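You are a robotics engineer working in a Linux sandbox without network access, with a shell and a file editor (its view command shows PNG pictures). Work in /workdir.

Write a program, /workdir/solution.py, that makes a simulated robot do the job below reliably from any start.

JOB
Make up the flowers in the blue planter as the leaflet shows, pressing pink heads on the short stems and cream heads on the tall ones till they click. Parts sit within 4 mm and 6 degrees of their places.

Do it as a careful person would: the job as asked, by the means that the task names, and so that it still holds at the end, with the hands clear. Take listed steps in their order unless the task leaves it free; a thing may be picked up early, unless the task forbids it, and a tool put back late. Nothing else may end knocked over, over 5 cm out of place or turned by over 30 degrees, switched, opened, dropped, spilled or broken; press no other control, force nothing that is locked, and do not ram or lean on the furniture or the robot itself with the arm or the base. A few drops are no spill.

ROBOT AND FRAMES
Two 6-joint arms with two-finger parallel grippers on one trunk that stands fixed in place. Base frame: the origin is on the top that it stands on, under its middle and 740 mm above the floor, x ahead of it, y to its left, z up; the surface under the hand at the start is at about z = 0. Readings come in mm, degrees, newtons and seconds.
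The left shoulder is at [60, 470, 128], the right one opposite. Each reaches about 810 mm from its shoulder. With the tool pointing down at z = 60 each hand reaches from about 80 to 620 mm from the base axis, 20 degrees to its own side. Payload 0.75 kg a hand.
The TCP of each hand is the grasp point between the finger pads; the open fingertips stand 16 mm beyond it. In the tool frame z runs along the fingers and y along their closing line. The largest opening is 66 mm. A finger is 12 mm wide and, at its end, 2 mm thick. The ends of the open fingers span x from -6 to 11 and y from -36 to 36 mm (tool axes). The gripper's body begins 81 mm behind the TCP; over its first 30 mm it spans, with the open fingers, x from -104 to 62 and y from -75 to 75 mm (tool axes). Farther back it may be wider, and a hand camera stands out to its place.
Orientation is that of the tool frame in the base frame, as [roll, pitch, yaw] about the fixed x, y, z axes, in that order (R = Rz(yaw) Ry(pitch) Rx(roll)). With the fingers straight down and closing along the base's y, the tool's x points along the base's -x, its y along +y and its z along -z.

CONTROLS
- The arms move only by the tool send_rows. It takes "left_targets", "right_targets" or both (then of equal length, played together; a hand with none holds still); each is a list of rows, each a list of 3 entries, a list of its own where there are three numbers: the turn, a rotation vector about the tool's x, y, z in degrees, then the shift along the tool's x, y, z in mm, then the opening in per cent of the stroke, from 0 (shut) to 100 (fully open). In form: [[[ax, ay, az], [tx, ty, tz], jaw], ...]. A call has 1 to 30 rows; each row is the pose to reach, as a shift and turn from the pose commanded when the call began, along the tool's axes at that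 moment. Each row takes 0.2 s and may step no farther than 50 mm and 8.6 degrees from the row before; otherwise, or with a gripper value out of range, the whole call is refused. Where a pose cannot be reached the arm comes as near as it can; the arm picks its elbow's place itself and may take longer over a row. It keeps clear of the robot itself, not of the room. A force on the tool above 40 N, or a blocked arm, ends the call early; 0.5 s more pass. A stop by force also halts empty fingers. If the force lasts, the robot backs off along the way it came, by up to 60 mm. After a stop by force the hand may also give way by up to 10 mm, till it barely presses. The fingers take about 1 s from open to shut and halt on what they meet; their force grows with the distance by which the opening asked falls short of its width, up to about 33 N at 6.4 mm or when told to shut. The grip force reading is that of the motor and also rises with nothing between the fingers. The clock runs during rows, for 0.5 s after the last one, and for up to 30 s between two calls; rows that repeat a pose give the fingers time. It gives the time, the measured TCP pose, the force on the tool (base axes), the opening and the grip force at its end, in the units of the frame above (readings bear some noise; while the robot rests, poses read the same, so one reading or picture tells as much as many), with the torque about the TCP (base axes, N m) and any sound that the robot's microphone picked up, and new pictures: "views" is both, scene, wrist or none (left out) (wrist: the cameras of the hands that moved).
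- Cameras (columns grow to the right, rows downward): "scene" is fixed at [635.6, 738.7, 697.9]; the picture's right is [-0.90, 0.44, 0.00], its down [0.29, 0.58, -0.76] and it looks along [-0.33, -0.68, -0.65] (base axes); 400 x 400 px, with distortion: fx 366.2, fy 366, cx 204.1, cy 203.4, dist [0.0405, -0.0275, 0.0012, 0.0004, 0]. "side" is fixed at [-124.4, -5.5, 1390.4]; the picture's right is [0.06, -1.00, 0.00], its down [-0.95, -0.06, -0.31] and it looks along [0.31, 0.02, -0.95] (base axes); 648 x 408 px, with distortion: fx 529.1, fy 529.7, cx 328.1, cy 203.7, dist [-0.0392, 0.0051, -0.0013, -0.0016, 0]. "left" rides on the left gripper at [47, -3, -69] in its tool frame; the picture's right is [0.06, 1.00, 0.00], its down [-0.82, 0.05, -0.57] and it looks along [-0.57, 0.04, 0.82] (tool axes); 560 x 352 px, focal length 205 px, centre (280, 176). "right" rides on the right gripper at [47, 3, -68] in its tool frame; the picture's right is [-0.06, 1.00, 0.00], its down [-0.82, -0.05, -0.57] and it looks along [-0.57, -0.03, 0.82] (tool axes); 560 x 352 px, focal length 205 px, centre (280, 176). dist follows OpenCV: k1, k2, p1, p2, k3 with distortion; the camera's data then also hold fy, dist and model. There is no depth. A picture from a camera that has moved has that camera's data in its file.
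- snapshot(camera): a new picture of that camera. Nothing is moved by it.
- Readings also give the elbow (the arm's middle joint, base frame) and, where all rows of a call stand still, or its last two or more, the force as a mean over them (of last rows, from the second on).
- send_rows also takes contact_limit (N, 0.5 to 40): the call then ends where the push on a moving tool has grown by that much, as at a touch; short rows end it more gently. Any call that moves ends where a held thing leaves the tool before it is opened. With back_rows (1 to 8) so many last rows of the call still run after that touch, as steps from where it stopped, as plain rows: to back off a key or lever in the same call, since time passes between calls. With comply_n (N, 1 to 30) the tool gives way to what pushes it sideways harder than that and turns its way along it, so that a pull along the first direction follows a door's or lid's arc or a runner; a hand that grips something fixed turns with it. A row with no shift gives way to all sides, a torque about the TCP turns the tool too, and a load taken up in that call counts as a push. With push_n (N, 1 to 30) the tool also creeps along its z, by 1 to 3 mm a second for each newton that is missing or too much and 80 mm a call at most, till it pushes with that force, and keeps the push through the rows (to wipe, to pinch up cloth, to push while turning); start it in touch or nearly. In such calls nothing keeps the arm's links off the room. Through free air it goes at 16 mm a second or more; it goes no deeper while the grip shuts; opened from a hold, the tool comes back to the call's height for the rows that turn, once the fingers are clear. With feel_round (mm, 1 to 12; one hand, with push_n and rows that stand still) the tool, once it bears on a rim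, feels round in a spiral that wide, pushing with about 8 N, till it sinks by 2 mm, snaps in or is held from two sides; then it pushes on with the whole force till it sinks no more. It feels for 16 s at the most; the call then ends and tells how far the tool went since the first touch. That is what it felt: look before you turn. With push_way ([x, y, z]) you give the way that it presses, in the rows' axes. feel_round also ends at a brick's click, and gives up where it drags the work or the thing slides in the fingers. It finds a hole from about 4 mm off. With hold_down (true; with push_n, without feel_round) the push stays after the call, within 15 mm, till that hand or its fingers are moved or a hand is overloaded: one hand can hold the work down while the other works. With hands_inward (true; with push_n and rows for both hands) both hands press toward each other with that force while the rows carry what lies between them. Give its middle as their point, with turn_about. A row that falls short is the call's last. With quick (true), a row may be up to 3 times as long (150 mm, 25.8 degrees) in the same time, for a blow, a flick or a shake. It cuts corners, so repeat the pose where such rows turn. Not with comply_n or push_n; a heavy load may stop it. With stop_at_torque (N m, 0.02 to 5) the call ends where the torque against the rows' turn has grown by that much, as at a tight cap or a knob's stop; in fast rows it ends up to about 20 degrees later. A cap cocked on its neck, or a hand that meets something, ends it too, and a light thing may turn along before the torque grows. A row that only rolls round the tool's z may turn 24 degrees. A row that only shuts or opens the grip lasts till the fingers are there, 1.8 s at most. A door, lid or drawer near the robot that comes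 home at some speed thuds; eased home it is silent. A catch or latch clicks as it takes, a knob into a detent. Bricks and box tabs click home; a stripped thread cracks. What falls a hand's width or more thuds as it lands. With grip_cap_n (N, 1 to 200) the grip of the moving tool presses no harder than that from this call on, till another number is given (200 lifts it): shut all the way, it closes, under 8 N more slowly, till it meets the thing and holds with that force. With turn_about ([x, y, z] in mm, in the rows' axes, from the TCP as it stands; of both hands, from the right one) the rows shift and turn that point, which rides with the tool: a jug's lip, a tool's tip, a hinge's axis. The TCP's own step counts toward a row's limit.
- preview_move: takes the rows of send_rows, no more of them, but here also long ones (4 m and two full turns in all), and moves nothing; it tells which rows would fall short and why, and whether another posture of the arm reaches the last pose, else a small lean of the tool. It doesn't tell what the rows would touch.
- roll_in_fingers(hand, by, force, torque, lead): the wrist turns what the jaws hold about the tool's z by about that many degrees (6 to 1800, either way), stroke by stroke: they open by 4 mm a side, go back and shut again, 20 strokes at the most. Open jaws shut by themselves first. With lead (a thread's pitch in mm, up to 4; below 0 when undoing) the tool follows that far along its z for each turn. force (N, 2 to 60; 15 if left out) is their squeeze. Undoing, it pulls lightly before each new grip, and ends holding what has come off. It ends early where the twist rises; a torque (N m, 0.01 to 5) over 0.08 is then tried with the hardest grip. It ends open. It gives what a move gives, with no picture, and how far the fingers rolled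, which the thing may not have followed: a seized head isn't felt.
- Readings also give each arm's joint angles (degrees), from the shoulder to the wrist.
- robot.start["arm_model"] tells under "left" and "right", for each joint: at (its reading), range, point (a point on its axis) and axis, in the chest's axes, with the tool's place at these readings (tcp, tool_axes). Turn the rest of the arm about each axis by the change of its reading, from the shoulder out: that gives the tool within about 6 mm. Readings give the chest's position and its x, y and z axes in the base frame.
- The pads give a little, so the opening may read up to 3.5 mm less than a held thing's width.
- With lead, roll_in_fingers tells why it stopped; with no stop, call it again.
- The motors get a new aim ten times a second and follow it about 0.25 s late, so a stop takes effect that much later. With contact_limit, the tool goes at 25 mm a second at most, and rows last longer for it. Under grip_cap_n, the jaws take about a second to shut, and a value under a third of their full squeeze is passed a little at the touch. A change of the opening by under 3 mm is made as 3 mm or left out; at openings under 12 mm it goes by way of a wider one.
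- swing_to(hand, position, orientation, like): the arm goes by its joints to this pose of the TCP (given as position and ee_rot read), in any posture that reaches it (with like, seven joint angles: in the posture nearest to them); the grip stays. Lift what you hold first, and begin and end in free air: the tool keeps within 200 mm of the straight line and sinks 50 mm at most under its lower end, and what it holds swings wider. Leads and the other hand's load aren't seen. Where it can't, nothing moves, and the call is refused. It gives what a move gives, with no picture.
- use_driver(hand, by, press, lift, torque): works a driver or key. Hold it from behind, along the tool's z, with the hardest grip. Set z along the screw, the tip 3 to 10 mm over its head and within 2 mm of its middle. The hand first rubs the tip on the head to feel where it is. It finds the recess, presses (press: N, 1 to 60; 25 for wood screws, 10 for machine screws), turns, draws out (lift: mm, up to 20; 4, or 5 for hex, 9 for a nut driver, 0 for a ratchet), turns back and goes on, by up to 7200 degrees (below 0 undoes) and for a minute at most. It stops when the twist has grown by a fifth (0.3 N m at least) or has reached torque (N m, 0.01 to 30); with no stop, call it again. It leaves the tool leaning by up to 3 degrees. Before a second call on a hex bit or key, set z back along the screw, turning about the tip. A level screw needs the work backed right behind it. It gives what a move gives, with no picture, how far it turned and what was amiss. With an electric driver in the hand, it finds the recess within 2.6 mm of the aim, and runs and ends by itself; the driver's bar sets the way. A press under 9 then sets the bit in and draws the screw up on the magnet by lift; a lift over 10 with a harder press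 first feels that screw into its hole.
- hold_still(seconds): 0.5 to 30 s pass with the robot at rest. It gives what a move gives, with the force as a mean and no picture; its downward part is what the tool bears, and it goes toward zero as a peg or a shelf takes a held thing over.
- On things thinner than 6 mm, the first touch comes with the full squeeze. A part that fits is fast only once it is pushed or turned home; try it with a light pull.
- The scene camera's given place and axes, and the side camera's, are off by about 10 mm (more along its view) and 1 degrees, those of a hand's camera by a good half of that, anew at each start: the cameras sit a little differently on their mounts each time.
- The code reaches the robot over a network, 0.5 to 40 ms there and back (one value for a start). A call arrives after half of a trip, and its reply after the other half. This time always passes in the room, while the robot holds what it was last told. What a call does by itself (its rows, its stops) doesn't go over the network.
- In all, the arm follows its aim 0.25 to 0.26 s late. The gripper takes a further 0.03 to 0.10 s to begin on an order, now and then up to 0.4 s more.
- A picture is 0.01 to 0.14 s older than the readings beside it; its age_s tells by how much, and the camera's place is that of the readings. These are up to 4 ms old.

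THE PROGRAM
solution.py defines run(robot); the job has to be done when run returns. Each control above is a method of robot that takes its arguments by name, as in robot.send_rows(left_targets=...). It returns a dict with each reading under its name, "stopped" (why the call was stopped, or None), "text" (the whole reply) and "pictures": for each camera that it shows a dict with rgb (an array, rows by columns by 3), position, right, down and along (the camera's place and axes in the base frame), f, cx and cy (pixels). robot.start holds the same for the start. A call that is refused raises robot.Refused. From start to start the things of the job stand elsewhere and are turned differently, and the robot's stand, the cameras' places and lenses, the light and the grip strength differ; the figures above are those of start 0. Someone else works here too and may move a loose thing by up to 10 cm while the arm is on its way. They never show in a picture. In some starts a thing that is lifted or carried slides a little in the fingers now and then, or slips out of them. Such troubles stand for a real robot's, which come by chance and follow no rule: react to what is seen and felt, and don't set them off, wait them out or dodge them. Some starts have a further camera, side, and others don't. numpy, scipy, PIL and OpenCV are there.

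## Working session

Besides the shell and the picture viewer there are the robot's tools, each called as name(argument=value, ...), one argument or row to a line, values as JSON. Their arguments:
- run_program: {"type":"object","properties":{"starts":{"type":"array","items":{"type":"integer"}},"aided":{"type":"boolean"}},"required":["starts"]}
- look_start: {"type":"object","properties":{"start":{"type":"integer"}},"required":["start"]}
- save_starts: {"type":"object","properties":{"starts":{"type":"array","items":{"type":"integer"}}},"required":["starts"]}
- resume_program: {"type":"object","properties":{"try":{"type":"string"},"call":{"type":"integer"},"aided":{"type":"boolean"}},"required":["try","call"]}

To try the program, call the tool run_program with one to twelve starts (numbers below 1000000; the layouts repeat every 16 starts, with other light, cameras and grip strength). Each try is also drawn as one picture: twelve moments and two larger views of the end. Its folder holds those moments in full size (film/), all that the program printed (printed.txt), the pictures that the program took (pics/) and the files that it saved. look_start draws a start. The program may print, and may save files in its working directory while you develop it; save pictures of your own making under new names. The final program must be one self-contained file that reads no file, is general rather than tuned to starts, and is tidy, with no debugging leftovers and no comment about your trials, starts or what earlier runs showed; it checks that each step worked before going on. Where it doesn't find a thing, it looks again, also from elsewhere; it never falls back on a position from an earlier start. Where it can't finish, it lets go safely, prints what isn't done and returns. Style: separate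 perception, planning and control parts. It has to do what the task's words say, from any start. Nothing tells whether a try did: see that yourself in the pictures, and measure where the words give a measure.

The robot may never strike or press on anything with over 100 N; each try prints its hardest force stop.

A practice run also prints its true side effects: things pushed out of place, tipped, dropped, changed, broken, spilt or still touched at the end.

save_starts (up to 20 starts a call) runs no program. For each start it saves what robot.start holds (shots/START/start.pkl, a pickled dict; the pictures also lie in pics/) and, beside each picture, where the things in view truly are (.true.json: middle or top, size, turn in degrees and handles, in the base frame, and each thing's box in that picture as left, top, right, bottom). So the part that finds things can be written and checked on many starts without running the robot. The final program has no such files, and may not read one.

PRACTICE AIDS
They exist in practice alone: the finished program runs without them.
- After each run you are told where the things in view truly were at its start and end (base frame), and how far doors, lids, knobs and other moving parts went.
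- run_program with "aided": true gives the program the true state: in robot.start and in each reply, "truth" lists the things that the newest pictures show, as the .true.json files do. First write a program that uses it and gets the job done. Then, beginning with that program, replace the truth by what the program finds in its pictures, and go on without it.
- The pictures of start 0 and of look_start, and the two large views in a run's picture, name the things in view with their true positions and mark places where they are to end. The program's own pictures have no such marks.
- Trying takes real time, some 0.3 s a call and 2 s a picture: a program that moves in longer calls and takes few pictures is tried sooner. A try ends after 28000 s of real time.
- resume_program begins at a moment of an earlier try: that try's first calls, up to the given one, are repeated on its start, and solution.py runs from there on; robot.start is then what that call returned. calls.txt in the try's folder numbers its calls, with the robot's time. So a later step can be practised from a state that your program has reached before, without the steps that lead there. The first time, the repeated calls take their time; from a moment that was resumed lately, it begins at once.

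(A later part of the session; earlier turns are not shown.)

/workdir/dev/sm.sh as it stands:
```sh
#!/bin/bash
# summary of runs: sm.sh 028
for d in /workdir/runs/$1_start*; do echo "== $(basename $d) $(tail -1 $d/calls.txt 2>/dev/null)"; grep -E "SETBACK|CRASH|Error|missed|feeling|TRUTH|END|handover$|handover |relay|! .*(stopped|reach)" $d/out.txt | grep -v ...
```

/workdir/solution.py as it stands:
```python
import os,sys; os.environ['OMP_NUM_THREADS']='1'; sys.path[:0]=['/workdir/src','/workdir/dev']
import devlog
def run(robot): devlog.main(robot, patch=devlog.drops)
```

```bash
cd /workdir; cat dev/build.py
```

```text
"""build.py [dev|final]: writes solution.py (dev stub or the self-contained program)"""
import sys,glob,re
mode=sys.argv[1] if len(sys.argv)>1 else 'final'
if mode=='dev':
    extra=sys.argv[2] if len(sys.argv)>2 else ''
    open('/workdir/solution.py','w').write("import os,sys; os.environ['OMP_NUM_THREADS']='1'; sys.path[:0]=['/workdir/src','/workdir/dev']\nimport devlog\ndef run(robot): devlog.main(robot"+(', '+extra if extra else '')+")\n")
else:
    parts=[]
    for f in sorted(glob.glob('/workdir/src/[a-z]_*.py')):
        L=[l for l in open(f).read().split('\n') if not re.match(r'from [a-z]_\w+ import \*',l) and not l.endswith('# dev')]
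        parts.append('\n'.join(L).strip('\n'))
    head=open('/workdir/src/header.txt').read()
    out=head+'\n\n\n'.join(parts)+'\n'
    open('/workdir/final.py','w').write(out)
    if mode=='final': open('/workdir/solution.py','w').write(out)
    print(len(out.split('\n')),'lines; longest',max(map(len,out.split('\n'))))
```

```bash
cd /workdir && cat solution.py && cat dev/devlog.py
```

```text
import os,sys; os.environ['OMP_NUM_THREADS']='1'; sys.path[:0]=['/workdir/src','/workdir/dev']
import devlog
def run(robot): devlog.main(robot, patch=devlog.drops)
"""development logging: out.txt, overlay pictures, checkpoints"""
import pickle,time,os,sys
import numpy as np
S=dict(f=None,calls=0,clock=0,n=0,stop=None,show=True,robot=None)
class Stop(BaseException): pass
def fmt(a):
    if isinstance(a,np.ndarray): return np.array2string(a,precision=1 if np.abs(a).max(initial=0)>1.01 else 2,suppress_small=True,max_line_width=200,separator=' ')
    if isinstance(a,(float,np.floating)): return f'{a:.2f}'.rstrip('0').rstrip('.')
    if isinstance(a,(list,tuple)): return '['+' '.join(map(fmt,a))+']'
    return str(a)
def log(*a,job=None):
    if S['f'] is None: return
    print(S['calls'],*map(fmt,a),*([f"t={S['clock']:.0f} cpu={time.process_time():.0f} mb={__import__('resource').getrusage(0).ru_maxrss//1024}"] if job else []),file=S['f'],flush=True)
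    if job:
        r=job.rig.link.robot; job.rig.link.robot=None; rep=job.rig.link.reply; job.rig.link.reply={k:v for k,v in rep.items() if k!='pictures'}
        pickle.dump(job,open(f"job{S['calls']}.pkl",'wb')); job.rig.link.robot=r; job.rig.link.reply=rep
        if S['stop'] and S['stop'](a): raise Stop()
def show(tag,*items):
    if S['f'] is None or not S['show']: return
    import cv2
    from d_fit import outline,find_edges,carry
    from mont import mont
    ims=[]
    for v,frame,fit in items:
        o=list(outline(v,frame,fit.shape,fit.above,fit.screens))
        c=np.vstack([px for _,_,px,_ in o]) if o else np.array([[0,0],[559,351]])
        m=(c.min(0)+c.max(0))/2; r=max(np.ptp(c,axis=0).max()/2+12,35)
        lo=np.clip(m-r,0,[550,342]).astype(int); hi=np.clip(m+r,lo+8,[560,352]).astype(int); zoom=330/max(hi-lo)
        im=cv2.resize(np.clip(v.rgb[lo[1]:hi[1],lo[0]:hi[0]]*(170/v.model.table_colour),0,255).astype(np.uint8),None,fx=zoom,fy=zoom,interpolation=cv2.INTER_CUBIC)
        for piece,P,px,n in o:
            mm,w=find_edges(v,piece.colour,px,n,1.5)
            for p,ww in zip(px,w): cv2.circle(im,tuple(((p-lo+.5)*zoom).astype(int)),1,(255,255,0) if ww>.5 else (255,0,0),-1)
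        im=cv2.copyMakeBorder(im,0,max(0,330-im.shape[0]),0,max(0,330-im.shape[1]),0)[:330,:330].copy()
        cv2.putText(im,f"{S['calls']} {tag} {v.hand[0]} {fit.agreement:.2f}",(3,14),0,.5,(0,255,255)); ims.append(im)
    S['n']+=1
    cv2.imwrite(f"s_{S['calls']:04d}_{S['n']:03d}_{tag}.jpg",np.hstack(ims)[...,::-1])
SKIP=('stops so far','stopped in','left_','right_','chest','text','truth','pictures','clock','arm_model')
class Rec:
    def __init__(s,robot,calls=0):
        s.r=robot; s.start=robot.start; s.Refused=robot.Refused; S['f']=open('out.txt','w'); S['calls']=calls; s.g=open('log.pkl','wb'); s.keep('start',{},robot.start)
    def keep(s,name,k,r):
        import cv2
        d=dict(r); d['pictures']={h:dict(p,rgb=cv2.imencode('.png',p['rgb'])[1]) for h,p in (r.get('pictures') or {}).items() if h in('left','right')}
        pickle.dump((S['calls'],name,k,d),s.g); s.g.flush()
    def __getattr__(s,name):
        def f(**k):
            r=getattr(s.r,name)(**k); S['calls']+=1; S['clock']=r.get('clock',S['clock']); s.keep(name,k,r)
            ex={k:v for k,v in r.items() if not k.startswith(SKIP) and 'allow' not in k and v}
            if ex: log('   !',name,ex)
            return r
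        return f
def final(job):
    from a_geom import inverse,carry,pose,axis_turn,DEG,norm
    from b_parts import HOLES
    r=job.rig.link.robot.snapshot(camera='scene'); T=r.get('truth')
    if not T: return
    T=T['things'] if isinstance(T,dict) else T
    pl=[a for a in T if 'planter' in a['name']]
    if not pl: return
    F=inverse(pose(pl[0]['centre'],axis_turn(2,pl[0]['yaw']*DEG))); H=np.vstack([HOLES,-HOLES]); bad=[]
    for a in T:
        n=a['name']; p=carry(F,np.array(a['centre'],float))
        if 'planter' in n: continue
        z={'block':11,'sprig':47,'short':53,'tall':76.5,'pink':130,'cream':177}[next(k for k in('block','sprig','short','tall','pink','cream',' ') if k in n)] if any(k in n for k in('block','sprig','short','tall','pink','cream')) else None
        if z is None: continue
        e=norm(p[:2]) if 'block' in n else norm(H[:,:2]-p[:2]).min()
        bad.append(f"{n.split()[0] if 'flower' in n else n.split()[-1]}:{e:.0f},{p[2]-z:.0f},{a['tilt']:.0f}"+'!!'*bool(e>3.5 or abs(p[2]-z)>2 or a['tilt']>5))
    log('TRUTH',' '.join(bad))
def main(robot,resume=None,stop=None,patch=None):
    import k_job,traceback
    S['stop']=stop
    if resume:
        job=pickle.load(open(f'/workdir/runs/{resume[0]}/job{resume[1]}.pkl','rb')); job.rig.link.robot=Rec(robot,resume[1]); job.rig.link.reply={**job.rig.link.reply,**robot.start}
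    else: job=k_job.Job(Rec(robot))
    if patch: patch(job)
    try: job.run(); log('END',job=job); final(job)
    except Stop: pass
    except Exception: log('CRASH',traceback.format_exc()); raise
def drops(job):
    """lets parts fall on their way, to practise the recovery"""
    import h_arm,zlib
    seed=zlib.crc32(str(job.rig.link.reply['left_position']).encode()); R=np.random.default_rng(seed)
    kinds=['sprig','short stem','pink head','tall stem','cream head']
    plan={k:[int(R.integers(3)),R.uniform(.1,1)] for k in R.choice(kinds,3,replace=False)}
    if R.random()<.4: plan['block']=[0,R.uniform(.1,1)]
    log('DROPS',plan); orig=h_arm.Arm.travel; follow=h_arm.Arm.follow
    def travel(self,corners,pace=.85):
        p=self.held and plan.get(self.held.kind)
        if p:
            p[0]-=1
            if p[0]==-1:
                self.follow=lambda path:follow(self,path[:max(2,int(p[1]*len(path)))])
                orig(self,corners,pace); del self.follow
                log('SETBACK (injected drop)',self.held.kind,(self.tool@self.held.frame)[:3,3].round())
                self.grip(min(self.opening+14,66)); self.grip(0); return False
        return orig(self,corners,pace)
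    h_arm.Arm.travel=travel
```

```bash
cd /workdir && cat src/k_job.py
```

```text
from j_skills import *
# ======================================================================================
# The job, in the leaflet's order
# ======================================================================================

STEPS = [(kind, hole) for kind, holes in (
    ('block', [None]), ('sprig', [0, 2, 4, 6]), ('short stem', [1, 3, 5]), ('pink head', [1, 3, 5]),
    ('tall stem', [7, 8, 9, 10]), ('cream head', [7, 8, 9, 10])) for hole in holes]
MOST_SETBACKS, MOST_SETBACKS_IN_ALL = 10, 70
# Setbacks, and what pictures without the expected content may cause in the numerical work.
FAULTS = (Setback, ArithmeticError, LookupError, ValueError, cv2.error)
SEARCH_SPOTS = np.array([[x, y, 0] for x in (230, 500) for y in (0, 270, -270, 540)], float)


class Missing(Setback):
    """A part that is needed is not known to be anywhere."""

    def __init__(self, kind):
        super().__init__(f'no loose {kind} is in sight')
        self.kind = kind


class Job:
    def __init__(self, robot):
        self.rig = Rig(robot)
        self.skills = Skills(self.rig)
        self.done, self.within_reach, self.searched_in_vain, self.setbacks = {}, set(), [], 0

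    def loose(self, kind):
        return [thing for thing in self.rig.room.of_kind(kind) if not thing.fitted]

    def place_of(self, kind, hole, done):
        """Where a part belongs; None if what it goes into or onto is not among the steps done."""
        if kind == 'block':
            if not self.loose('planter'):
                raise Missing('planter')
            planter = self.loose('planter')[0]
            for block in self.loose('block'):
                planter.frame = laid_level(planter.frame, pose(planter.at(0), block.frame[:3, :3]))
            return Place(kind, planter, PLANTER_RIM * UP, PLANTER_RIM - PLANTER_FLOOR)
        if 'head' in kind:
            stem = done.get(('short stem' if kind == 'pink head' else 'tall stem', hole))
            return stem and Place(kind, stem, LENGTH[stem.kind] * UP, PEG_LENGTH)
        block = done.get(('block', None))
        return block and Place(kind, block, HOLES[hole] + BLOCK_SIZE[2] * UP, BLOCK_SIZE[2])

    def in_the_way(self, place):
        """Loose parts that lie in or on the planter, or on the block that is to go into it."""
        boxes = [Solid(box.frame @ pose(LENGTH[box.kind] * UP), [*size[:2] / 2, 14]) for box, size in
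                 [(place.base, PLANTER_SIZE - 6)] + [(block, BLOCK_SIZE - 6) for block in self.loose('block')]]
        boxes += [Solid(place.base.frame @ pose(25 * UP), BLOCK_SIZE / 2)]
        return [thing for thing in self.rig.room.things if thing.kind not in ('planter', 'block')
                and (clearance(boxes, thing.balls()[:, :3], 30) - thing.balls()[:, 3]).min() < 0]

    def hemmed_in(self):
        """Loose parts that would be much harder to take in their turn, when more stands in the planter."""
        planner, planned, hemmed = self.rig.planner, dict(self.done), []
        for kind, steps in itertools.groupby(STEPS, lambda step: step[0]):
            for step in steps:
                planned[step] = planned.get(step) or Thing(kind, self.place_of(*step, planned).frame)
            gone = [thing for earlier, _ in planned for thing in self.loose(earlier)]
            added = [part for part in planned.values() if part and not part.fitted]
            for thing in self.loose(kind):
                if thing not in self.within_reach:
                    later = planner.pick_cost(thing, gone, added)
                    if later > GOOD_COST / 2 and later > planner.pick_cost(thing) + 3:
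                        hemmed.append(thing)
                    else:
                        self.within_reach.add(thing)
        return hemmed

    def choose(self, things, goal):
        """The thing that gets to the goal best, and how."""
        planner, options = self.rig.planner, []
        picks = {thing: planner.all_picks(thing) for thing in things}
        for plan in [planner.transfer] * bool(goal) + [planner.best_transfer]:
            options += [(thing, plan(thing, goal, picks[thing])) for thing in things if picks[thing]]
            options = [option for option in options if option[1]]
            if any(transfer.cost < GOOD_COST + 3 for _, transfer in options):
                break
        return min(options, key=lambda option: option[1].cost, default=(None, None))

    @contextlib.contextmanager
    def trying(self, *motions):
        """Has the motions shunned from now on if they end in a setback."""
        try:
            yield
        except Setback:
            self.rig.planner.shun(*motions)
            raise

    def fetch(self, place):
        """Picks up a part for a place, or first one that has to be moved to a spare place."""
        urgent = self.in_the_way(place) if place.kind == 'block' else self.hemmed_in()
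        things = [thing for thing in urgent if thing.kind != place.kind] or urgent or self.loose(place.kind)
        if not things:
            raise Missing(place.kind)
        thing, transfer = self.choose(things, place.goal() if things[0].kind == place.kind else None)
        self.within_reach.update(things if thing is None else [thing])
        if thing is None:
            thing = things[self.rig.chance.integers(len(things))]
            raise Setback(f'no way to take a {thing.kind} was found', thing.middle)
        log('PICK', thing.kind, thing.middle.round(), transfer.pick.hand, round(transfer.pick.cost, 1), round(transfer.cost, 1), 'handover' * bool(transfer.handover), 'relay' * (not transfer.goal.fitted))  # dev
        with self.trying(transfer.pick):
            self.skills.pick(thing, transfer.pick)

    def bring(self, arm, place):
        """Takes the held part a step toward a place; gives it once fitted.

        It goes to the table instead if it isn't for that place, or if it had better be gripped anew.
        """
        held, skills = arm.held, self.skills
        holding = Motion(arm.hand, Grip(held.kind, inverse(held.frame)), arm.opening, None, 0.0)
        goal = place.goal() if place and held.kind == place.kind and arm.tries_left > 0 else None
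        arm.tries_left -= 1
        transfer = self.rig.planner.best_transfer(held, goal, [holding])
        if transfer is None:
            raise Setback(f'no way to go on with the {held.kind} was found')
        log('HOLD', held.kind, arm.hand, round(transfer.cost, 1), 'handover' * bool(transfer.handover), 'relay' * (not transfer.goal.fitted))  # dev
        with self.trying(*transfer.handover or [transfer.place]):
            if transfer.handover:
                skills.hand_over(*transfer.handover)
                return None
            if not transfer.goal.fitted:
                self.within_reach.add(skills.put_down(transfer.place))
                return None
            part = skills.fit(place, transfer.place)
        with contextlib.suppress(Setback):
            part.fitted = skills.check_fitted(part, self.rig.other(arm))
        if not part.fitted:
            self.rig.room.things.remove(part)
            raise Setback(f'the {part.kind} is not to be seen in its place', part.middle)
        return part

    def advance(self, place):
        """Takes the next step toward filling a place; gives the part once it is fitted."""
        for thing in self.loose(place.kind):
            if place.holds(thing) and 'head' not in place.kind:
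                return place.settle(thing)
        return self.bring(self.rig.holder, place) if self.rig.holder else self.fetch(place)

    def search(self, kind):
        """Looks for a part, first over all of the table, then from nearer by, spot by spot; false if in vain."""
        if self.searched_in_vain.count(kind) < 2:
            self.rig.survey()
            for spot in SEARCH_SPOTS:
                if not self.loose(kind):
                    self.rig.look_around(spot)
            self.searched_in_vain += [kind] * (not self.loose(kind))
        return bool(self.loose(kind))

    def recover(self, setback):
        """Looks again at where a setback happened; false if there is no use in going on."""
        rig = self.rig
        for arm in rig.arms.values():
            if not arm.held and arm.opening < 15:
                arm.grip(25)
        if isinstance(setback, Missing):
            return self.search(setback.kind)
        if setback.where is not None and not rig.look_around(setback.where):
            rig.survey()
        return True

    def fill(self, kind, hole):
        """Fits one part, trying again after setbacks; gives the part, or None if it has to give up."""
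        self.rig.planner.shunned.clear()
        most, trouble = min(self.setbacks + MOST_SETBACKS, MOST_SETBACKS_IN_ALL), None
        for _ in range(4 * MOST_SETBACKS):
            if self.setbacks >= most:
                break
            try:
                setback, trouble = trouble, None
                if setback and not self.recover(setback):
                    break
                place = self.place_of(kind, hole, self.done)
                part = place and self.advance(place)
                if part or not place:
                    return part
            except FAULTS as fault:
                print(f'{kind}: {fault}')
                log('SETBACK', fault if isinstance(fault, Setback) else 'CRASH ' + __import__('traceback').format_exc())  # dev
                self.setbacks, trouble = self.setbacks + 1, fault if isinstance(fault, Setback) else None
        return None

    def fill_all(self):
        for step in STEPS:
            if not self.done.get(step):
                log('STEP', *step, job=self)  # dev
                self.done[step] = self.fill(*step)

    def clear_hands(self):
        """Puts down what is still held, and parks both arms."""
        rig = self.rig
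        for _ in range(4):
            if rig.holder:
                with contextlib.suppress(*FAULTS):
                    self.bring(rig.holder, None)
        if rig.holder:
            with contextlib.suppress(Setback):
                self.skills.lower_and_release(rig.holder)
        for arm in 2 * list(rig.arms.values()):
            with contextlib.suppress(Setback):
                rig.park(arm)

    def inspect(self):
        """Looks at the arrangement from several sides, and forgets the parts that are seen not to be in it."""
        rig, block = self.rig, self.done.get(('block', None))
        if not block:
            return
        points = carry(block.frame, [[x, 0, z] for x in (-105, 105) for z in (60, 190)])
        views = rig.views_of(Sight(points, (330, 400, 480), (35, 25, 45), rig.room.arrangement()), 3)
        lost = []
        for step, part in self.done.items():
            verdicts = [shows_part(view, part, rig.screens([part])) for view in views if part]
            if not any(verdicts) and verdicts.count(False) > 1:
                lost.append(step)
        log('INSPECT', lost)  # dev
        for step in lost:
            print(f'{step[0]}: it is no longer to be seen in its place')
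            rig.room.things.remove(self.done.pop(step))
        if lost:
            rig.look_around(block.middle, 200)

    def report(self):
        """Prints what isn't done."""
        faults = []
        for kind, hole in STEPS:
            part, name = self.done.get((kind, hole)), kind if hole is None else f'{kind} at hole {hole + 1}'
            if not part or not part.home:
                faults.append(f'{name} ({"pressed on, but no click was heard" if part else "not fitted"})')
        print('Not done: ' + ', '.join(faults) if faults else 'The arrangement is made up.')

    def run(self):
        try:
            if self.rig.planner is None:
                self.rig.first_survey()
            self.fill_all()
            self.clear_hands()
            log('STEP', 'inspect', job=self)  # dev
            self.inspect()
            self.fill_all()
        except FAULTS as fault:
            print(f'Giving up: {fault}')
            log('CRASH', __import__('traceback').format_exc())  # dev
        if self.rig.planner:
            self.clear_hands()
        self.report()


def run(robot):
    Job(robot).run()
```

run_program(
  starts=[45,32,40,34,39,61],
  aided=true,
)

```text
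start 45: the program ran to its end; ended at 2226 s after 1263 calls; force stops 0; side effects: none; picture: runs/035_start45/film.png
truly, at the start (base frame, mm): blue stoneware planter middle [151.0, 160.0, 22.0], turned 171.0 degrees; drilled oak block middle [401.0, 86.0, 25.0], turned -96.0 degrees; leaf sprig middle [89.0, -117.0, 26.0], turned 17.0 degrees; leaf sprig middle [590.0, -293.0, 26.0], turned -56.0 degrees; leaf sprig middle [356.0, -99.0, 34.0], turned 117.0 degrees; leaf sprig middle [216.0, -83.0, 26.0], turned -157.0 degrees; short flower stem middle [405.0, -154.0, 73.0], turned -90.0 degrees; short flower stem middle [405.0, -220.0, 73.0], turned -90.0 degrees; short flower stem middle [405.0, -286.0, 73.0], turned -90.0 degrees; tall flower stem middle [463.0, -123.0, 97.0], turned -90.0 degrees; tall flower stem middle [463.0, -189.0, 97.0], turned -90.0 degrees; tall flower stem middle [463.0, -255.0, 97.0], turned -90.0 degrees; tall flower stem middle [463.0, -321.0, 97.0], turned -90.0 degrees; pink flower head middle [294.0, 389.0, 30.0], turned -126.0 degrees; pink flower head middle [305.0, 453.0, 30.0], turned -97.0 degrees; pink flower head middle [369.0, 330.0, 30.0], turned -110.0 degrees
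truly, at the end (base frame, mm): blue stoneware planter middle [151.0, 161.0, 22.0], turned 171.0 degrees; drilled oak block middle [150.0, 162.0, 33.0], turned -9.0 degrees; leaf sprig middle [114.0, 151.0, 69.0], turned -115.0 degrees; leaf sprig middle [182.0, 140.0, 69.0], turned 162.0 degrees; leaf sprig middle [252.0, 129.0, 69.0], turned -137.0 degrees; leaf sprig middle [45.0, 163.0, 69.0], turned -27.0 degrees; short flower stem middle [79.0, 157.0, 75.0], turned -37.0 degrees; tall flower stem middle [186.0, 174.0, 99.0], turned -57.0 degrees; tall flower stem middle [120.0, 185.0, 99.0], turned -54.0 degrees; tall flower stem middle [49.0, 194.0, 99.0], turned 42.0 degrees; tall flower stem middle [256.0, 162.0, 99.0], turned -128.0 degrees; pink flower head middle [79.0, 157.0, 153.0], turned -165.0 degrees; pink flower head middle [148.0, 146.0, 153.0], turned -171.0 degrees; pink flower head middle [217.0, 135.0, 153.0], turned 167.0 degrees; cream flower head middle [255.0, 164.0, 200.0], turned 156.0 degrees; cream flower head middle [121.0, 187.0, 200.0], turned -133.0 degrees
block: the block is not in the fingers
sprig: the sprig has slipped in the fingers
short stem: the short stem is not in the fingers
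short stem: no loose short stem is in sight
short stem: the short stem lies otherwise than it seemed
pink head: the pink head missed its stem
tall stem: the tall stem is not in the fingers
tall stem: the tall stem lies otherwise than it seemed
cream head: the cream head is not in the fingers
cream head: the cream head has slipped in the fingers
The arrangement is made up.

start 32: the program ran to its end; ended at 2146 s after 1292 calls; force stops 0; side effects: none; picture: runs/035_start32/film.png
truly, at the start (base frame, mm): blue stoneware planter middle [212.0, 35.0, 22.0], turned -92.0 degrees; drilled oak block middle [437.0, 46.0, 25.0], turned -91.0 degrees; leaf sprig middle [250.0, -300.0, 26.0], turned 5.0 degrees; leaf sprig middle [344.0, -43.0, 26.0], turned 87.0 degrees; leaf sprig middle [541.0, -31.0, 26.0], turned -13.0 degrees; leaf sprig middle [550.0, -167.0, 26.0], turned -177.0 degrees; short flower stem middle [393.0, -172.0, 73.0], turned -86.0 degrees; short flower stem middle [398.0, -237.0, 73.0], turned -86.0 degrees; short flower stem middle [403.0, -303.0, 73.0], turned -86.0 degrees; tall flower stem middle [448.0, -137.0, 97.0], turned -86.0 degrees; tall flower stem middle [453.0, -203.0, 97.0], turned -86.0 degrees; tall flower stem middle [458.0, -268.0, 97.0], turned -86.0 degrees; tall flower stem middle [463.0, -333.0, 97.0], turned -86.0 degrees; pink flower head middle [171.0, 300.0, 20.0], turned 136.0 degrees; pink flower head middle [366.0, 465.0, 30.0], turned 89.0 degrees; pink flower head middle [433.0, 474.0, 30.0], turned 81.0 degrees
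truly, at the end (base frame, mm): blue stoneware planter middle [213.0, 35.0, 22.0], turned -92.0 degrees; drilled oak block middle [213.0, 35.0, 33.0], turned -92.0 degrees; leaf sprig middle [201.0, 140.0, 69.0], turned 177.0 degrees; leaf sprig middle [198.0, 70.0, 69.0], turned -17.0 degrees; leaf sprig middle [196.0, 0.0, 69.0], turned 43.0 degrees; leaf sprig middle [194.0, -70.0, 69.0], turned 84.0 degrees; short flower stem middle [197.0, 36.0, 75.0], turned -77.0 degrees; short flower stem middle [200.0, 105.0, 75.0], turned -36.0 degrees; short flower stem middle [195.0, -35.0, 75.0], turned -66.0 degrees; tall flower stem middle [228.0, -1.0, 99.0], turned -59.0 degrees; tall flower stem middle [230.0, 70.0, 99.0], turned -31.0 degrees; tall flower stem middle [233.0, 139.0, 99.0], turned -82.0 degrees; tall flower stem middle [225.0, -70.0, 99.0], turned 44.0 degrees; pink flower head middle [200.0, 105.0, 153.0], turned 103.0 degrees; pink flower head middle [196.0, 38.0, 153.0], turned 40.0 degrees; pink flower head middle [195.0, -35.0, 154.0], turned -117.0 degrees
block: the block is not in the fingers
sprig: the sprig is not in the fingers
sprig: the fingers did not get round the sprig
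short stem: the short stem is not in the fingers
short stem: the short stem did not go into its hole
short stem: the short stem did not go into its hole
pink head: the pink head missed its stem
tall stem: the tall stem is not in the fingers
The arrangement is made up.

start 40: the program ran to its end; ended at 3379 s after 1758 calls; force stops 0; side effects: none; picture: runs/035_start40/film.png
truly, at the start (base frame, mm): blue stoneware planter middle [125.0, 56.0, 22.0], turned 84.0 degrees; drilled oak block middle [385.0, 20.0, 25.0], turned -90.0 degrees; leaf sprig middle [508.0, -329.0, 26.0], turned -179.0 degrees; leaf sprig middle [273.0, 3.0, 26.0], turned -143.0 degrees; leaf sprig middle [101.0, -265.0, 26.0], turned -24.0 degrees; leaf sprig middle [472.0, -139.0, 26.0], turned 175.0 degrees; short flower stem middle [355.0, -204.0, 73.0], turned -90.0 degrees; short flower stem middle [355.0, -270.0, 73.0], turned -90.0 degrees; short flower stem middle [355.0, -336.0, 73.0], turned -90.0 degrees; tall flower stem middle [413.0, -173.0, 97.0], turned -90.0 degrees; tall flower stem middle [413.0, -239.0, 97.0], turned -90.0 degrees; tall flower stem middle [413.0, -305.0, 97.0], turned -90.0 degrees; tall flower stem middle [413.0, -371.0, 97.0], turned -90.0 degrees; pink flower head middle [283.0, 109.0, 20.0], turned -7.0 degrees; pink flower head middle [217.0, 373.0, 20.0], turned 19.0 degrees; pink flower head middle [345.0, 277.0, 30.0], turned -33.0 degrees
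truly, at the end (base frame, mm): blue stoneware planter middle [125.0, 58.0, 22.0], turned 84.0 degrees; drilled oak block middle [125.0, 58.0, 33.0], turned 84.0 degrees; leaf sprig middle [145.0, 90.0, 69.0], turned -85.0 degrees; leaf sprig middle [137.0, 21.0, 69.0], turned 42.0 degrees; leaf sprig middle [130.0, -49.0, 69.0], turned 171.0 degrees; leaf sprig middle [153.0, 160.0, 69.0], turned 41.0 degrees; short flower stem middle [142.0, 57.0, 75.0], turned -46.0 degrees; short flower stem middle [149.0, 126.0, 75.0], turned 128.0 degrees; short flower stem middle [134.0, -15.0, 75.0], turned -21.0 degrees; tall flower stem middle [113.0, 94.0, 99.0], turned -52.0 degrees; tall flower stem middle [104.0, 26.0, 99.0], turned 9.0 degrees; tall flower stem middle [120.0, 164.0, 99.0], turned 175.0 degrees; tall flower stem middle [97.0, -43.0, 99.0], turned -23.0 degrees; pink flower head middle [150.0, 128.0, 153.0], turned -142.0 degrees; pink flower head middle [135.0, -17.0, 153.0], turned 90.0 degrees; pink flower head middle [144.0, 58.0, 153.0], turned -89.0 degrees
block: the block is not in the fingers
short stem: the short stem is not in the fingers
short stem: no loose short stem is in sight
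short stem: the short stem lies otherwise than it seemed
tall stem: the tall stem is not in the fingers
tall stem: no loose tall stem is in sight
tall stem: the fingers did not shut on the tall stem
tall stem: the tall stem lies otherwise than it seemed
tall stem: the tall stem lies otherwise than it seemed
tall stem: the fingers did not get round the tall stem
tall stem: the tall stem lies otherwise than it seemed
cream head: the cream head is not in the fingers
cream head: no loose cream head is in sight
cream head: no loose cream head is in sight
Not done: cream head at hole 11 (not fitted)

start 34: the program ran to its end; ended at 1867 s after 908 calls; force stops 0; side effects: none; picture: runs/035_start34/film.png
truly, at the start (base frame, mm): blue stoneware planter middle [167.0, 45.0, 22.0], turned -87.0 degrees; drilled oak block middle [353.0, 16.0, 25.0], turned -100.0 degrees; leaf sprig middle [214.0, -149.0, 26.0], turned -129.0 degrees; leaf sprig middle [480.0, -115.0, 26.0], turned 37.0 degrees; leaf sprig middle [471.0, -235.0, 26.0], turned -176.0 degrees; leaf sprig middle [98.0, -268.0, 26.0], turned 133.0 degrees; short flower stem middle [355.0, -204.0, 73.0], turned -90.0 degrees; short flower stem middle [355.0, -270.0, 73.0], turned -90.0 degrees; short flower stem middle [355.0, -336.0, 73.0], turned -90.0 degrees; tall flower stem middle [413.0, -174.0, 97.0], turned -90.0 degrees; tall flower stem middle [413.0, -240.0, 97.0], turned -90.0 degrees; tall flower stem middle [413.0, -306.0, 97.0], turned -90.0 degrees; tall flower stem middle [413.0, -371.0, 97.0], turned -90.0 degrees; pink flower head middle [427.0, 197.0, 30.0], turned -161.0 degrees; pink flower head middle [174.0, 237.0, 20.0], turned 160.0 degrees; pink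 flower head middle [544.0, 297.0, 20.0], turned -82.0 degrees
truly, at the end (base frame, mm): blue stoneware planter middle [167.0, 45.0, 22.0], turned -87.0 degrees; drilled oak block middle [243.0, -2.0, 29.0], turned -94.0 degrees; leaf sprig middle [214.0, -149.0, 26.0], turned -129.0 degrees; leaf sprig middle [480.0, -115.0, 26.0], turned 37.0 degrees; leaf sprig middle [471.0, -235.0, 26.0], turned -176.0 degrees; leaf sprig middle [98.0, -268.0, 26.0], turned 133.0 degrees; short flower stem middle [355.0, -204.0, 73.0], turned -90.0 degrees; short flower stem middle [355.0, -270.0, 73.0], turned -90.0 degrees; short flower stem middle [355.0, -336.0, 73.0], turned -90.0 degrees; tall flower stem middle [413.0, -174.0, 97.0], turned -90.0 degrees; tall flower stem middle [413.0, -240.0, 97.0], turned -90.0 degrees; tall flower stem middle [413.0, -306.0, 97.0], turned -90.0 degrees; tall flower stem middle [413.0, -371.0, 97.0], turned -90.0 degrees; pink flower head middle [427.0, 197.0, 30.0], turned -161.0 degrees; pink flower head middle [174.0, 237.0, 20.0], turned 160.0 degrees; pink flower head middle [544.0, 297.0, 20.0], turned -82.0 degrees
block: the block is not in the fingers
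block: no loose block is in sight
block: the block is not where it was
block: no loose block is in sight
block: the block is not where it was
block: no loose block is in sight
block: the block is not where it was
block: no loose block is in sight
block: the block is not where it was
block: no loose block is in sight
block: no loose block is in sight
block: the block is not where it was
block: no loose block is in sight
block: the block is not where it was
block: no loose block is in sight
block: the block is not where it was
block: no loose block is in sight
block: the block is not where it was
block: no loose block is in sight
block: the block is not where it was
Not done: block (not fitted), sprig at hole 1 (not fitted), sprig at hole 3 (not fitted), sprig at hole 5 (not fitted), sprig at hole 7 (not fitted), short stem at hole 2 (not fitted), short stem at hole 4 (not fitted), short stem at hole 6 (not fitted), pink head at hole 2 (not fitted), pink head at hole 4 (not fitted), pink head at hole 6 (not fitted), tall stem at hole 8 (not fitted), tall stem at hole 9 (not fitted), tall stem at hole 10 (not fitted), tall stem at hole 11 (not fitted), cream head at hole 8 (not fitted), cream head at hole 9 (not fitted), cream head at hole 10 (not fitted), cream head at hole 11 (not fitted)

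start 39: the program ran to its end; ended at 2501 s after 1462 calls; force stops 0; side effects: none; picture: runs/035_start39/film.png
truly, at the start (base frame, mm): blue stoneware planter middle [331.0, 88.0, 22.0], turned -84.0 degrees; drilled oak block middle [479.0, 60.0, 25.0], turned -97.0 degrees; leaf sprig middle [149.0, -64.0, 26.0], turned -142.0 degrees; leaf sprig middle [518.0, -167.0, 26.0], turned 19.0 degrees; leaf sprig middle [202.0, -318.0, 26.0], turned -136.0 degrees; leaf sprig middle [260.0, -143.0, 26.0], turned -34.0 degrees; short flower stem middle [405.0, -154.0, 73.0], turned -90.0 degrees; short flower stem middle [405.0, -220.0, 73.0], turned -90.0 degrees; short flower stem middle [405.0, -286.0, 73.0], turned -90.0 degrees; tall flower stem middle [463.0, -124.0, 97.0], turned -90.0 degrees; tall flower stem middle [463.0, -190.0, 97.0], turned -90.0 degrees; tall flower stem middle [463.0, -256.0, 97.0], turned -90.0 degrees; tall flower stem middle [463.0, -321.0, 97.0], turned -90.0 degrees; pink flower head middle [240.0, 361.0, 20.0], turned 81.0 degrees; pink flower head middle [324.0, 351.0, 30.0], turned -162.0 degrees; pink flower head middle [364.0, 519.0, 20.0], turned 164.0 degrees
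truly, at the end (base frame, mm): blue stoneware planter middle [334.0, 76.0, 22.0], turned -85.0 degrees; drilled oak block middle [334.0, 76.0, 33.0], turned -85.0 degrees; leaf sprig middle [309.0, 179.0, 69.0], turned -41.0 degrees; leaf sprig middle [327.0, -30.0, 69.0], turned 109.0 degrees; leaf sprig middle [315.0, 109.0, 69.0], turned 140.0 degrees; leaf sprig middle [321.0, 39.0, 69.0], turned 110.0 degrees; short flower stem middle [324.0, 4.0, 75.0], turned -70.0 degrees; short flower stem middle [318.0, 74.0, 75.0], turned -70.0 degrees; short flower stem middle [312.0, 144.0, 75.0], turned -40.0 degrees; tall flower stem middle [342.0, 182.0, 99.0], turned -101.0 degrees; tall flower stem middle [357.0, -27.0, 99.0], turned -70.0 degrees; tall flower stem middle [351.0, 43.0, 99.0], turned -100.0 degrees; tall flower stem middle [348.0, 113.0, 99.0], turned 18.0 degrees; pink flower head middle [324.0, 4.0, 153.0], turned -135.0 degrees; pink flower head middle [318.0, 74.0, 153.0], turned 106.0 degrees; pink flower head middle [312.0, 144.0, 153.0], turned 101.0 degrees
block: the block is not where it was
block: the block is not in the fingers
sprig: the sprig is not where it was
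short stem: the short stem is not in the fingers
short stem: the fingers did not shut on the short stem
short stem: the fingers did not shut on the short stem
short stem: the short stem lies otherwise than it seemed
pink head: the pink head is not in the fingers
pink head: the pink head missed its stem
tall stem: the tall stem did not go into its hole
cream head: the cream head is not in the fingers
cream head: no loose cream head is in sight
The arrangement is made up.

start 61: the program ran to its end; ended at 2175 s after 1289 calls; force stops 0; side effects: none; picture: runs/035_start61/film.png
truly, at the start (base frame, mm): blue stoneware planter middle [151.0, 160.0, 22.0], turned 171.0 degrees; drilled oak block middle [402.0, 86.0, 25.0], turned -96.0 degrees; leaf sprig middle [89.0, -117.0, 26.0], turned 17.0 degrees; leaf sprig middle [590.0, -293.0, 26.0], turned -56.0 degrees; leaf sprig middle [356.0, -100.0, 34.0], turned 117.0 degrees; leaf sprig middle [216.0, -83.0, 26.0], turned -157.0 degrees; short flower stem middle [405.0, -154.0, 73.0], turned -90.0 degrees; short flower stem middle [405.0, -220.0, 73.0], turned -90.0 degrees; short flower stem middle [405.0, -286.0, 73.0], turned -90.0 degrees; tall flower stem middle [463.0, -124.0, 97.0], turned -90.0 degrees; tall flower stem middle [463.0, -190.0, 97.0], turned -90.0 degrees; tall flower stem middle [463.0, -256.0, 97.0], turned -90.0 degrees; tall flower stem middle [463.0, -321.0, 97.0], turned -90.0 degrees; pink flower head middle [294.0, 389.0, 30.0], turned -126.0 degrees; pink flower head middle [305.0, 453.0, 30.0], turned -98.0 degrees; pink flower head middle [369.0, 330.0, 30.0], turned -111.0 degrees
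truly, at the end (base frame, mm): blue stoneware planter middle [150.0, 162.0, 22.0], turned 171.0 degrees; drilled oak block middle [149.0, 162.0, 33.0], turned -9.0 degrees; leaf sprig middle [112.0, 152.0, 69.0], turned -114.0 degrees; leaf sprig middle [181.0, 141.0, 69.0], turned -172.0 degrees; leaf sprig middle [251.0, 130.0, 69.0], turned -41.0 degrees; leaf sprig middle [43.0, 163.0, 69.0], turned 36.0 degrees; short flower stem middle [147.0, 146.0, 75.0], turned -49.0 degrees; short flower stem middle [216.0, 135.0, 75.0], turned -100.0 degrees; short flower stem middle [78.0, 157.0, 75.0], turned -28.0 degrees; tall flower stem middle [186.0, 172.0, 99.0], turned -24.0 degrees; tall flower stem middle [117.0, 183.0, 99.0], turned -69.0 degrees; tall flower stem middle [256.0, 161.0, 99.0], turned -174.0 degrees; tall flower stem middle [48.0, 195.0, 99.0], turned -44.0 degrees; pink flower head middle [147.0, 146.0, 154.0], turned -164.0 degrees; pink flower head middle [78.0, 157.0, 153.0], turned -149.0 degrees; pink flower head middle [216.0, 135.0, 153.0], turned 88.0 degrees
sprig: the sprig is not in the fingers
short stem: the short stem is not in the fingers
short stem: no loose short stem is in sight
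short stem: the short stem lies otherwise than it seemed
pink head: the pink head is not where it was
tall stem: the tall stem is not in the fingers
tall stem: no loose tall stem is in sight
The arrangement is made up.
```

```bash
cd /workdir; bash dev/sm.sh 035 | grep -A40 "start40" | head -40; grep -n -A25 "injected drop) cream" runs/035_start40/out.txt | cut -c1-200 | head -60
```

```text
== 035_start40 1758 3379.3 s snapshot
92 SETBACK (injected drop) block [334.  13.  97.]
95 SETBACK the block is not in the fingers
129    ! send_rows {'left hand out of reach, approached as far as the arm can': "row 20 (row 20: the arm can't take that pose from this posture; short by 7.0 mm and 2.0 d
387 SETBACK (injected drop) short stem [197. -50. 412.]
390 SETBACK the short stem is not in the fingers
444 feeling at -0.46 [ 0.8 -2.7 -0.5]
455 SETBACK no loose short stem is in sight
535 SETBACK the short stem lies otherwise than it seemed
796 SETBACK (injected drop) tall stem [ 482. -319.  475.]
799 SETBACK the tall stem is not in the fingers
901 SETBACK no loose tall stem is in sight
1033 SETBACK the fingers did not shut on the tall stem
1058 SETBACK the tall stem lies otherwise than it seemed
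1063 SETBACK the tall stem lies otherwise than it seemed
1073    ! send_rows {'right hand out of reach, approached as far as the arm can': "row 1 (row 1: the arm would meet the robot's body; short by 3.0 mm and 0.0 degrees)"}
1076 SETBACK the fingers did not get round the tall stem
1100 SETBACK the tall stem lies otherwise than it seemed
1115 HOLD tall stem right 4.8 handover 
1138    ! send_rows {'right hand out of reach, approached as far as the arm can': 'row 15 (row 15: joint 6 at its end (1 is at the shoulder); short by 9.0 mm and 6.0 degr
1234 SETBACK (injected drop) cream head [132.  26. 238.]
1237 SETBACK the cream head is not in the fingers
1361 SETBACK no loose cream head is in sight
1564 SETBACK no loose cream head is in sight
1757 END t=3379 cpu=259 mb=449
1758 TRUTH block:0,0,0 sprig:1,0,0 sprig:1,0,0 sprig:1,0,0 sprig:1,0,0 short:1,0,2 short:1,0,1 short:2,0,2 tall:1,0,0 tall:2,0,2 tall:0,0,0 tall:2,0,2 pink:3,1,1 pink:4,1
== 035_start45 1263 2225.5 s snapshot
92 SETBACK (injected drop) block [156. 157.  79.]
95 SETBACK the block is not in the fingers
148 feeling at 1.93 [0.  0.5 1.9]
152    ! send_rows {'stopped': 'stopped in row 3 (left hand): it sank and bears again, or is held from two sides; the commanded pose is now the measured one', 'the left t
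261 SETBACK the sprig has slipped in the fingers
304 HOLD sprig right 5.3 handover 
408 SETBACK (injected drop) short stem [ 263. -142.  671.]
411 SETBACK the short stem is not in the fingers
473 SETBACK no loose short stem is in sight
553 SETBACK the short stem lies otherwise than it seemed
594    ! send_rows {'right hand out of reach, approached as far as the arm can': "row 6 (row 6: the arm can't take that pose from this posture; short by 38.0 mm and 6.0 d
735 SETBACK the pink head missed its stem
790 SETBACK (injected drop) tall stem [ 43. 152. 244.]
1174:1234 SETBACK (injected drop) cream head [132.  26. 238.]
1175-1236    off [ 3.4 -0.5  2.1 -0.5 -2.   1.9]
1176-1237 SETBACK the cream head is not in the fingers
1177-1238 move left [[15 -30 100 0 90 0]]
1178-1239    off [ 0.19  0.09 -0.19 -0.23  0.2   0.37]
1179-1240 move left [[-60 8 89 -23 82 6]]
1180-1241    off [-0.17 -0.07  0.01  0.12 -0.29 -0.15]
1181-1241 viewpoint left [ 67. 116. 234.]
1182-1242 move left [[-97 -30 100 33 84 62] [-128 12 111 60 78 109]]
1183-1244    off [ 0.13 -0.37  0.28 -0.36 -0.2  -0.27]
1184-1244 viewpoint left [-198.   55.  174.]
1185-1245 move left [[-111 -15 96 48 85 101] [-72 28 53 -10 104 -137]]
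1186-1247    off [-0.07 -0.38  0.65  0.02 -0.18  0.11]
1187-1247 viewpoint left [ 34. -59. 261.]
1188-1248 move left [[-76 -16 107 -18 70 -67]]
1189-1249    off [ 0.06  0.05 -0.3   0.22 -0.08 -0.31]
1190-1249 viewpoint left [-77. 133. 293.]
1191-1250 move left [[15 -30 100 0 90 0]]
1192-1251    off [ 0.15 -0.25  0.67 -0.12 -0.41  0.05]
1193-1251 move right [[66 -19 120 34 61 32]]
1194-1252    off [ 0.14 -0.41 -0.09 -0.32  0.16  0.54]
1195-1252 viewpoint right [ -58. -214.  247.]
1196-1253 move right [[55 -11 110 49 79 76] [41 16 108 77 71 106]]
1197-1254    off [ 0.21 -0.43  0.18 -0.07 -0.52 -0.21]
1198-1254 viewpoint right [ 178. -103.  176.]
1199-1255 move right [[10 -13 100 37 92 46] [-15 -30 100 0 90 0]]
```

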